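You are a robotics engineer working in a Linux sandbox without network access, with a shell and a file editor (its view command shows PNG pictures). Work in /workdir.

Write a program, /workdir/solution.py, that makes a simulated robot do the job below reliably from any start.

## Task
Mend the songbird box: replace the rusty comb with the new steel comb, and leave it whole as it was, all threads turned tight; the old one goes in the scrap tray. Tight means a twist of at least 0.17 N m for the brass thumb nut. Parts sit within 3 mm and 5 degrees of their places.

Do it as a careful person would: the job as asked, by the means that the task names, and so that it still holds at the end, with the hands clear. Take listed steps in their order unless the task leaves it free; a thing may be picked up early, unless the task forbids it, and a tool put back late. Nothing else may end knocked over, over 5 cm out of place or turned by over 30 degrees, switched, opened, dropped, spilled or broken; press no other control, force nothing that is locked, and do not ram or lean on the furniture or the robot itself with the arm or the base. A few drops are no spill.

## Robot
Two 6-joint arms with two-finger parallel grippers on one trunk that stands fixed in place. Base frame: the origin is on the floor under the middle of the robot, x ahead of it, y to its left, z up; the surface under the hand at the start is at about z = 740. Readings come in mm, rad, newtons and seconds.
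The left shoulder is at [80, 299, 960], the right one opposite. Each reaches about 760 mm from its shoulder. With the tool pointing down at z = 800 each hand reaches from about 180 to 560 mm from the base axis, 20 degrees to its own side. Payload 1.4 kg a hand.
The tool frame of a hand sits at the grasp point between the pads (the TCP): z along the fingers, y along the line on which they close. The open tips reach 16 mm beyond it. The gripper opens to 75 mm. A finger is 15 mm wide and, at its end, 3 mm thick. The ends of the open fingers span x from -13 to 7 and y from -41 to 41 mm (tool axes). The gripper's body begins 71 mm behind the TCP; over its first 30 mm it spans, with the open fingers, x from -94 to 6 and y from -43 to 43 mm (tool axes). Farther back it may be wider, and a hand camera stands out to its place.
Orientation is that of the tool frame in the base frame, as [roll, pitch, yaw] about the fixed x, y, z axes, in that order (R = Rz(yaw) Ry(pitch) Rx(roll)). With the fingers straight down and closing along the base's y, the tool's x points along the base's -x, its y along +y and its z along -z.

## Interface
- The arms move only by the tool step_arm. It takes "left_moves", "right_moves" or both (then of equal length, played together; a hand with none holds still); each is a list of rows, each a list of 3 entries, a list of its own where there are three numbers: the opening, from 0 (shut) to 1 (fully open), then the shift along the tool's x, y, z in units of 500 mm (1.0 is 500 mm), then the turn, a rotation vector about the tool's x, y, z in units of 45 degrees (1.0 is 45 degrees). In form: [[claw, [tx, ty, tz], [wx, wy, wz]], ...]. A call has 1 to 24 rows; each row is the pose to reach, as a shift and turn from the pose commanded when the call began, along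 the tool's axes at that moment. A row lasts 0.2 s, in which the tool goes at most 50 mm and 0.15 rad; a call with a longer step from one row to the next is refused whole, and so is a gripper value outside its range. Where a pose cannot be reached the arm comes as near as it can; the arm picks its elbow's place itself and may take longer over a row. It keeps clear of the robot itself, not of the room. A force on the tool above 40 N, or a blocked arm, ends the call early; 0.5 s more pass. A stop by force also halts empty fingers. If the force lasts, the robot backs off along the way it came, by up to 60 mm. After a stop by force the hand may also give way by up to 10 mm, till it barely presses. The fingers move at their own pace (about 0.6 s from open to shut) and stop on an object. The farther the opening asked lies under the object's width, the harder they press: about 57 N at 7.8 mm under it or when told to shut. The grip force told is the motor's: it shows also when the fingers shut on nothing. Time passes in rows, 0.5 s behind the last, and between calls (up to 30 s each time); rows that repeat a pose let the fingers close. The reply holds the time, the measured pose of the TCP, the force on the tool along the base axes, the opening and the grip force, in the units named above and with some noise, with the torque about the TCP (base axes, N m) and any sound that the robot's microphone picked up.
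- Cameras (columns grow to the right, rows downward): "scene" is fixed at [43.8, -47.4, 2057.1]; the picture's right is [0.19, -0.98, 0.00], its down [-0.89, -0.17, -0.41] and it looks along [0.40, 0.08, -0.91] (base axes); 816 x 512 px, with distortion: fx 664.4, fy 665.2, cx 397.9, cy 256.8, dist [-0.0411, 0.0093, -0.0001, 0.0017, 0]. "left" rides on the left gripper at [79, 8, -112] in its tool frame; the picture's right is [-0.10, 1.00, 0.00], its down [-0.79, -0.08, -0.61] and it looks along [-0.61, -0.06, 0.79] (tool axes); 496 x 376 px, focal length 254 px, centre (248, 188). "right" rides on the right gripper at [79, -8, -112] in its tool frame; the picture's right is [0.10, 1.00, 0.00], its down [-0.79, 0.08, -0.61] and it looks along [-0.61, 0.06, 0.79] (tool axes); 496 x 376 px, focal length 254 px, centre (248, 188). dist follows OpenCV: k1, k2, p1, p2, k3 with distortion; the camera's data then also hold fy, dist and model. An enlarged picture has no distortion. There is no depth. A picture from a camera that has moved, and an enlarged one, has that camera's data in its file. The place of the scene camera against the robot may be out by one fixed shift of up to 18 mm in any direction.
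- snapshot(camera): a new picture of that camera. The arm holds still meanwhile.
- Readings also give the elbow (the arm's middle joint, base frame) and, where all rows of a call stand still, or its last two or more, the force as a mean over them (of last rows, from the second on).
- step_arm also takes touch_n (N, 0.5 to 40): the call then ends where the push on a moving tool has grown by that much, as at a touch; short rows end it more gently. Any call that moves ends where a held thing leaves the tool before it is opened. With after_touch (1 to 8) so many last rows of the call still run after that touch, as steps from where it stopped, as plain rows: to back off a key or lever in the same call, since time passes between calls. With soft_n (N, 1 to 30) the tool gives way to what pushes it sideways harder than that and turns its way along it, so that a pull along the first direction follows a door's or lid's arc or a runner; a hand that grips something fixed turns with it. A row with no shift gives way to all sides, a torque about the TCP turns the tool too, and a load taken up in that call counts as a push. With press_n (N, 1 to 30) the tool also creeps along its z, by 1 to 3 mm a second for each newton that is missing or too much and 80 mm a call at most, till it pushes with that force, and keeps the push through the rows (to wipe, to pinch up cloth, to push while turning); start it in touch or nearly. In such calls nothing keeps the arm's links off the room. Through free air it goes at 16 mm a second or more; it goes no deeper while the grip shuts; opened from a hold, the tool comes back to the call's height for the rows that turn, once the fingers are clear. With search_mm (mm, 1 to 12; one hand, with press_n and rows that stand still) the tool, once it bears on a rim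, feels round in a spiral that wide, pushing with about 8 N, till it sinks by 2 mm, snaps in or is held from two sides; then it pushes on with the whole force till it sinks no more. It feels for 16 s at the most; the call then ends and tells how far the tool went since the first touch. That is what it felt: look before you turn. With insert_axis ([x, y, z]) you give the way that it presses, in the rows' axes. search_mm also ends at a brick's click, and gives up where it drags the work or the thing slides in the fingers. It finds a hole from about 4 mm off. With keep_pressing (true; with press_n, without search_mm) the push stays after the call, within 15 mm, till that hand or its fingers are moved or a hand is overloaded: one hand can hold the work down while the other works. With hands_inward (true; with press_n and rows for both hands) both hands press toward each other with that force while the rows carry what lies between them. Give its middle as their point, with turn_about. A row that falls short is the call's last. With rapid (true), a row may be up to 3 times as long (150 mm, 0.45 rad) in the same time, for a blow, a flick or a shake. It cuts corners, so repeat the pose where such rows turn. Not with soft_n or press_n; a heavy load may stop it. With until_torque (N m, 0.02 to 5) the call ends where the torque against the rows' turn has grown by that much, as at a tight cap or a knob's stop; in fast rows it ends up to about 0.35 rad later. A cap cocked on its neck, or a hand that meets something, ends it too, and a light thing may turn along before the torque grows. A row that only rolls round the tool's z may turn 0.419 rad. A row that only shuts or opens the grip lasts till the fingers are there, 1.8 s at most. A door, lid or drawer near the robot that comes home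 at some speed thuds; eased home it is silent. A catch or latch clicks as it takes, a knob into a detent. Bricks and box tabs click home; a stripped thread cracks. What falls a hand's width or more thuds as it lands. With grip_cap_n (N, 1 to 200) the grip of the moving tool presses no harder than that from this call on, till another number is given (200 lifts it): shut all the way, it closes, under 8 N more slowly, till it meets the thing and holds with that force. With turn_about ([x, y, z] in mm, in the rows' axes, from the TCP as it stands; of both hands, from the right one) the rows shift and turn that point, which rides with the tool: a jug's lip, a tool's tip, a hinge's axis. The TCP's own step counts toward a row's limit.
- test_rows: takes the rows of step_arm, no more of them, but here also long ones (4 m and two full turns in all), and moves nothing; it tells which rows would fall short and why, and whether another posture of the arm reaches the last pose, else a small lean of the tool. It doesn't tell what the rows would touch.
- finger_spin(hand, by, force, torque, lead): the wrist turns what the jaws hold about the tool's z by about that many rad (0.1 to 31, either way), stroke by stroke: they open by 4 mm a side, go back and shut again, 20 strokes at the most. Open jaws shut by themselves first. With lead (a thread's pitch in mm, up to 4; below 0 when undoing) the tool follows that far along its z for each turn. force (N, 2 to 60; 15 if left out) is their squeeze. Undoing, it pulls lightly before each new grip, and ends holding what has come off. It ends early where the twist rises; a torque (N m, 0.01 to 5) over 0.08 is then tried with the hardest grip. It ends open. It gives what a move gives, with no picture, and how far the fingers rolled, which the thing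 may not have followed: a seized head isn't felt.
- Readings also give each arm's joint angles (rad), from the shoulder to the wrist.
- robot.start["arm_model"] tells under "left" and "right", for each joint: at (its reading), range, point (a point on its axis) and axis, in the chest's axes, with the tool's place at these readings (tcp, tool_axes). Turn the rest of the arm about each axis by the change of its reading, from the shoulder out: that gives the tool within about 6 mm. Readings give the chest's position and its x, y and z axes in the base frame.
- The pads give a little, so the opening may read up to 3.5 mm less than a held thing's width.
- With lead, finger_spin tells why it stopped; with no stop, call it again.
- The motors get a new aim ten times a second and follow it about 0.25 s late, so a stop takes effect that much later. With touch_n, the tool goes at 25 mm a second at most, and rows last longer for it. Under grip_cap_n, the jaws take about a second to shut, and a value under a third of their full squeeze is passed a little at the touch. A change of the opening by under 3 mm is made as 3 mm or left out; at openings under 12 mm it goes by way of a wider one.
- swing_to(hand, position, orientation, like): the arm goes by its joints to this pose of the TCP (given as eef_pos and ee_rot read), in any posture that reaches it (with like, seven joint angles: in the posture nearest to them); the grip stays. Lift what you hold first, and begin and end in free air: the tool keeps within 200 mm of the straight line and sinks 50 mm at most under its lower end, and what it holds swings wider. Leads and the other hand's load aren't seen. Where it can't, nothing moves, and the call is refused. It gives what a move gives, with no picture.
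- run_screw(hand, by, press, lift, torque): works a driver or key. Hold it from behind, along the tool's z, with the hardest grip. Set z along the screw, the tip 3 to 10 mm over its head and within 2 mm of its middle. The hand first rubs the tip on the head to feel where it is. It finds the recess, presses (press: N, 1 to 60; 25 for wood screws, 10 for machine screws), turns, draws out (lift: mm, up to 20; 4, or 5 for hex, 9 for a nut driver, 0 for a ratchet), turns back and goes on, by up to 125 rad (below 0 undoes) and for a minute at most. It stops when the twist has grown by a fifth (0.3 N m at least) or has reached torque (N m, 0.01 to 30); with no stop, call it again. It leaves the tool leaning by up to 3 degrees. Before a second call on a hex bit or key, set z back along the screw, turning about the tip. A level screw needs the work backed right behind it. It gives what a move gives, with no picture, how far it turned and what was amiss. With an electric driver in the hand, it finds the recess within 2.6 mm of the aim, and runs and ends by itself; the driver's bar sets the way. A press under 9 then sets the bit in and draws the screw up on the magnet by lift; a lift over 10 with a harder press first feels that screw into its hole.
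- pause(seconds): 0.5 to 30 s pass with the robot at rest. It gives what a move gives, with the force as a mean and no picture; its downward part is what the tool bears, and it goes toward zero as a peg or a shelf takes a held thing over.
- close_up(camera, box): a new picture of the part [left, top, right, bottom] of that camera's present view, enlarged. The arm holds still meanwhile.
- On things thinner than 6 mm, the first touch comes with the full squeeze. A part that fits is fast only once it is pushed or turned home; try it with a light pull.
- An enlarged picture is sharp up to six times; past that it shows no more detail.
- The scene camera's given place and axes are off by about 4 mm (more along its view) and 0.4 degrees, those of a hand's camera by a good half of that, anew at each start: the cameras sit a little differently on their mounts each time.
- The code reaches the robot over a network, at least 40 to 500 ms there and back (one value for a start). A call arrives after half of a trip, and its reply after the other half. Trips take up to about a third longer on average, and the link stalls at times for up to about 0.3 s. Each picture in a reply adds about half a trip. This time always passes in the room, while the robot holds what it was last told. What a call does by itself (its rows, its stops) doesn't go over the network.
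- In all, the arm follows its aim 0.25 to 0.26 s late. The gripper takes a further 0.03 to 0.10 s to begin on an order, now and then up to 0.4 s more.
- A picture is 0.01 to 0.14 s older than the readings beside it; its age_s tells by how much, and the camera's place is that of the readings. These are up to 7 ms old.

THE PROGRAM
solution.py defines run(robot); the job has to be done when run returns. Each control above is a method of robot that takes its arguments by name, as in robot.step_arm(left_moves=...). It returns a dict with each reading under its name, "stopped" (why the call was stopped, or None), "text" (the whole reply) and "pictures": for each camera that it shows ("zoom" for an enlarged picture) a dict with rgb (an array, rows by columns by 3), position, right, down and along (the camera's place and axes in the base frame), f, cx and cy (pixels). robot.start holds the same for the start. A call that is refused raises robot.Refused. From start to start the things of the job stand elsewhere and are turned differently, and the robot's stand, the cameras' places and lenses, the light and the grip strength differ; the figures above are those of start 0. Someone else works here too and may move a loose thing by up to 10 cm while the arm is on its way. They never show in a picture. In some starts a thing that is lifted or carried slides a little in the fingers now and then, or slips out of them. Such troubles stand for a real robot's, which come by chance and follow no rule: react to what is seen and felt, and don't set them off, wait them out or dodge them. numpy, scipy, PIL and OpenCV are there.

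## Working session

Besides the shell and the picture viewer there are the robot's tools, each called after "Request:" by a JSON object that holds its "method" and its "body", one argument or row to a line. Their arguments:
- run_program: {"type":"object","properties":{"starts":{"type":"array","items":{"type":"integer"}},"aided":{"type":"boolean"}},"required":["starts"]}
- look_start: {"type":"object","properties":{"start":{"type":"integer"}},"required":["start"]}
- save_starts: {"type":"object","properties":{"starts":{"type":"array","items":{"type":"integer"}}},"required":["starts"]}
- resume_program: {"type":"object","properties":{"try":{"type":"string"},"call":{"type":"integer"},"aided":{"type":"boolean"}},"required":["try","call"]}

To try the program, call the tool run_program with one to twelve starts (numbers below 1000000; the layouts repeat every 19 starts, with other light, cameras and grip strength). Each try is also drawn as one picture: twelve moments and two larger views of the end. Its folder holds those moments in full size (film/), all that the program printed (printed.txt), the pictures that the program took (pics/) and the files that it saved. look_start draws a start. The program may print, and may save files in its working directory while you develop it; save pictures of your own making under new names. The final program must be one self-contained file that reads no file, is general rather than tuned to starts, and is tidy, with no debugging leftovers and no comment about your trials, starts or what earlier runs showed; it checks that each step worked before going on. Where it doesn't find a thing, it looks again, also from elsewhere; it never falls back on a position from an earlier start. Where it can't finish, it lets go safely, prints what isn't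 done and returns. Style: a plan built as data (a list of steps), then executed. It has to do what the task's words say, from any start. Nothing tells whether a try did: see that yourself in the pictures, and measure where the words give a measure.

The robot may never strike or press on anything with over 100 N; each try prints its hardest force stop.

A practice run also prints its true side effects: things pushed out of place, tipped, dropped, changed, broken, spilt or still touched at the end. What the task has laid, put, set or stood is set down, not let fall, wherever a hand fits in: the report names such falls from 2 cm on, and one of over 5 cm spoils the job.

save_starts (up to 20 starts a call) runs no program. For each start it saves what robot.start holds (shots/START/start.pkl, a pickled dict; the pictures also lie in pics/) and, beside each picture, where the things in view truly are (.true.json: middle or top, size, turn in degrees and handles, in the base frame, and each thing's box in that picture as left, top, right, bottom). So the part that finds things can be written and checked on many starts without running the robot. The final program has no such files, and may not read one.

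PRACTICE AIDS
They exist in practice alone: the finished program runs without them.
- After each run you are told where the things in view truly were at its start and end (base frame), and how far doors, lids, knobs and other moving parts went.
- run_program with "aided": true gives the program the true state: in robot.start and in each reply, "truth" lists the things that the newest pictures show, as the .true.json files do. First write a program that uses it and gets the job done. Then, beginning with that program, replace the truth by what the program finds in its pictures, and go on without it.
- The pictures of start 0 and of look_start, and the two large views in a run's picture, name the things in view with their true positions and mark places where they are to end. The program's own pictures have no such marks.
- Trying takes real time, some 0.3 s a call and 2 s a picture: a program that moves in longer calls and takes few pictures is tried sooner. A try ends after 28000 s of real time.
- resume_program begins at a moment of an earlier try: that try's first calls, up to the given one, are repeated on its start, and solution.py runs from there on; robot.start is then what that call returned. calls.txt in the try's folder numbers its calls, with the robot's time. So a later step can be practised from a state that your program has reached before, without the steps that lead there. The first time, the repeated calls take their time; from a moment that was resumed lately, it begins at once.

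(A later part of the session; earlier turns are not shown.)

```bash
cd /workdir; cmp solution.py runs/052_start212/solution.py && cmp solution.py runs/051_start204/solution.py && echo same-as-tested; python -c "import solution; print(len(solution.PLAN), 'steps')"; grep -n -E "\bopen\(|pickle|truth|#dev|\blog\(|imwrite|np\.load|TODO" solution.py; grep -n "^import\|^from" solution.py; grep -n -i "TIGHT" solution.py | head; for d in runs/051_start2?? runs/052_start2??; do grep -v "^The box is mended" $d/printed.txt | sed "s|^|${d##*start}: |"; done; grep -l "^The box is mended" runs/05[12]_start2??/printed.txt | wc -l
```

```text
same-as-tested
19 steps
282:        self.tone = np.log(cv2.GaussianBlur(self.rgb.astype(np.float32), (0, 0), 0.7) + 12)
397:        return np.log(np.maximum(means, 0.03)) @ shares / shares.sum()
7:import collections
8:import contextlib
9:import copy
10:import itertools
11:import re
13:import cv2
14:import numpy as np
15:from scipy.spatial import ConvexHull
16:from scipy.spatial.transform import Rotation
778:TIGHT, TIGHT_ENOUGH = 0.29, 0.21  # N m: the 0.17 asked for, with room for the error of the reading
780:SUNK = 2.5  # one that comes tight this far under its seat is upside down
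1965:    def tighten(self, name, yaw, end, drag):
1968:        while yaw > end + 4 and twist < TIGHT:
1976:        """Turns a nut that is on its stud down till it is tight, or as tight as the pads can make it."""
1987:                    yaw, twist = self.tighten(name, yaw, end, max(0.05, np.median(drags)))
1988:            done = twist >= (TIGHT if stalls < 3 else TIGHT_ENOUGH)
1998:        raise Trouble(f"the {name} does not come tight at its seat")
2127:    *[(f"turn the {name} on tight", Job.screw_on, name) for name in ("far nut", "near nut")],
204: turn the far nut on tight: the far nut slipped out of the fingers
206: take the cover off: the cover slipped out of the fingers
206: turn the far nut on tight: the far nut slipped out of the fingers
206: put the bird on: the bird does not go on
207: unscrew the far nut: something is in the way of the far nut
207: take the bar off: something is in the way of the bar
208: put the dome on: the dome is not where it was
209: put the cover on: the cover is not where it was
213: put the dome on: the dome is not where it was
214: turn the near nut on tight: the near nut slipped out of the fingers
218: unscrew the near nut: the near nut slipped out of the fingers
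218: put the rusty comb in the scrap tray: the rusty comb slipped out of the fingers
218: put the rusty comb in the scrap tray: the rusty comb slipped out of the fingers
16
```

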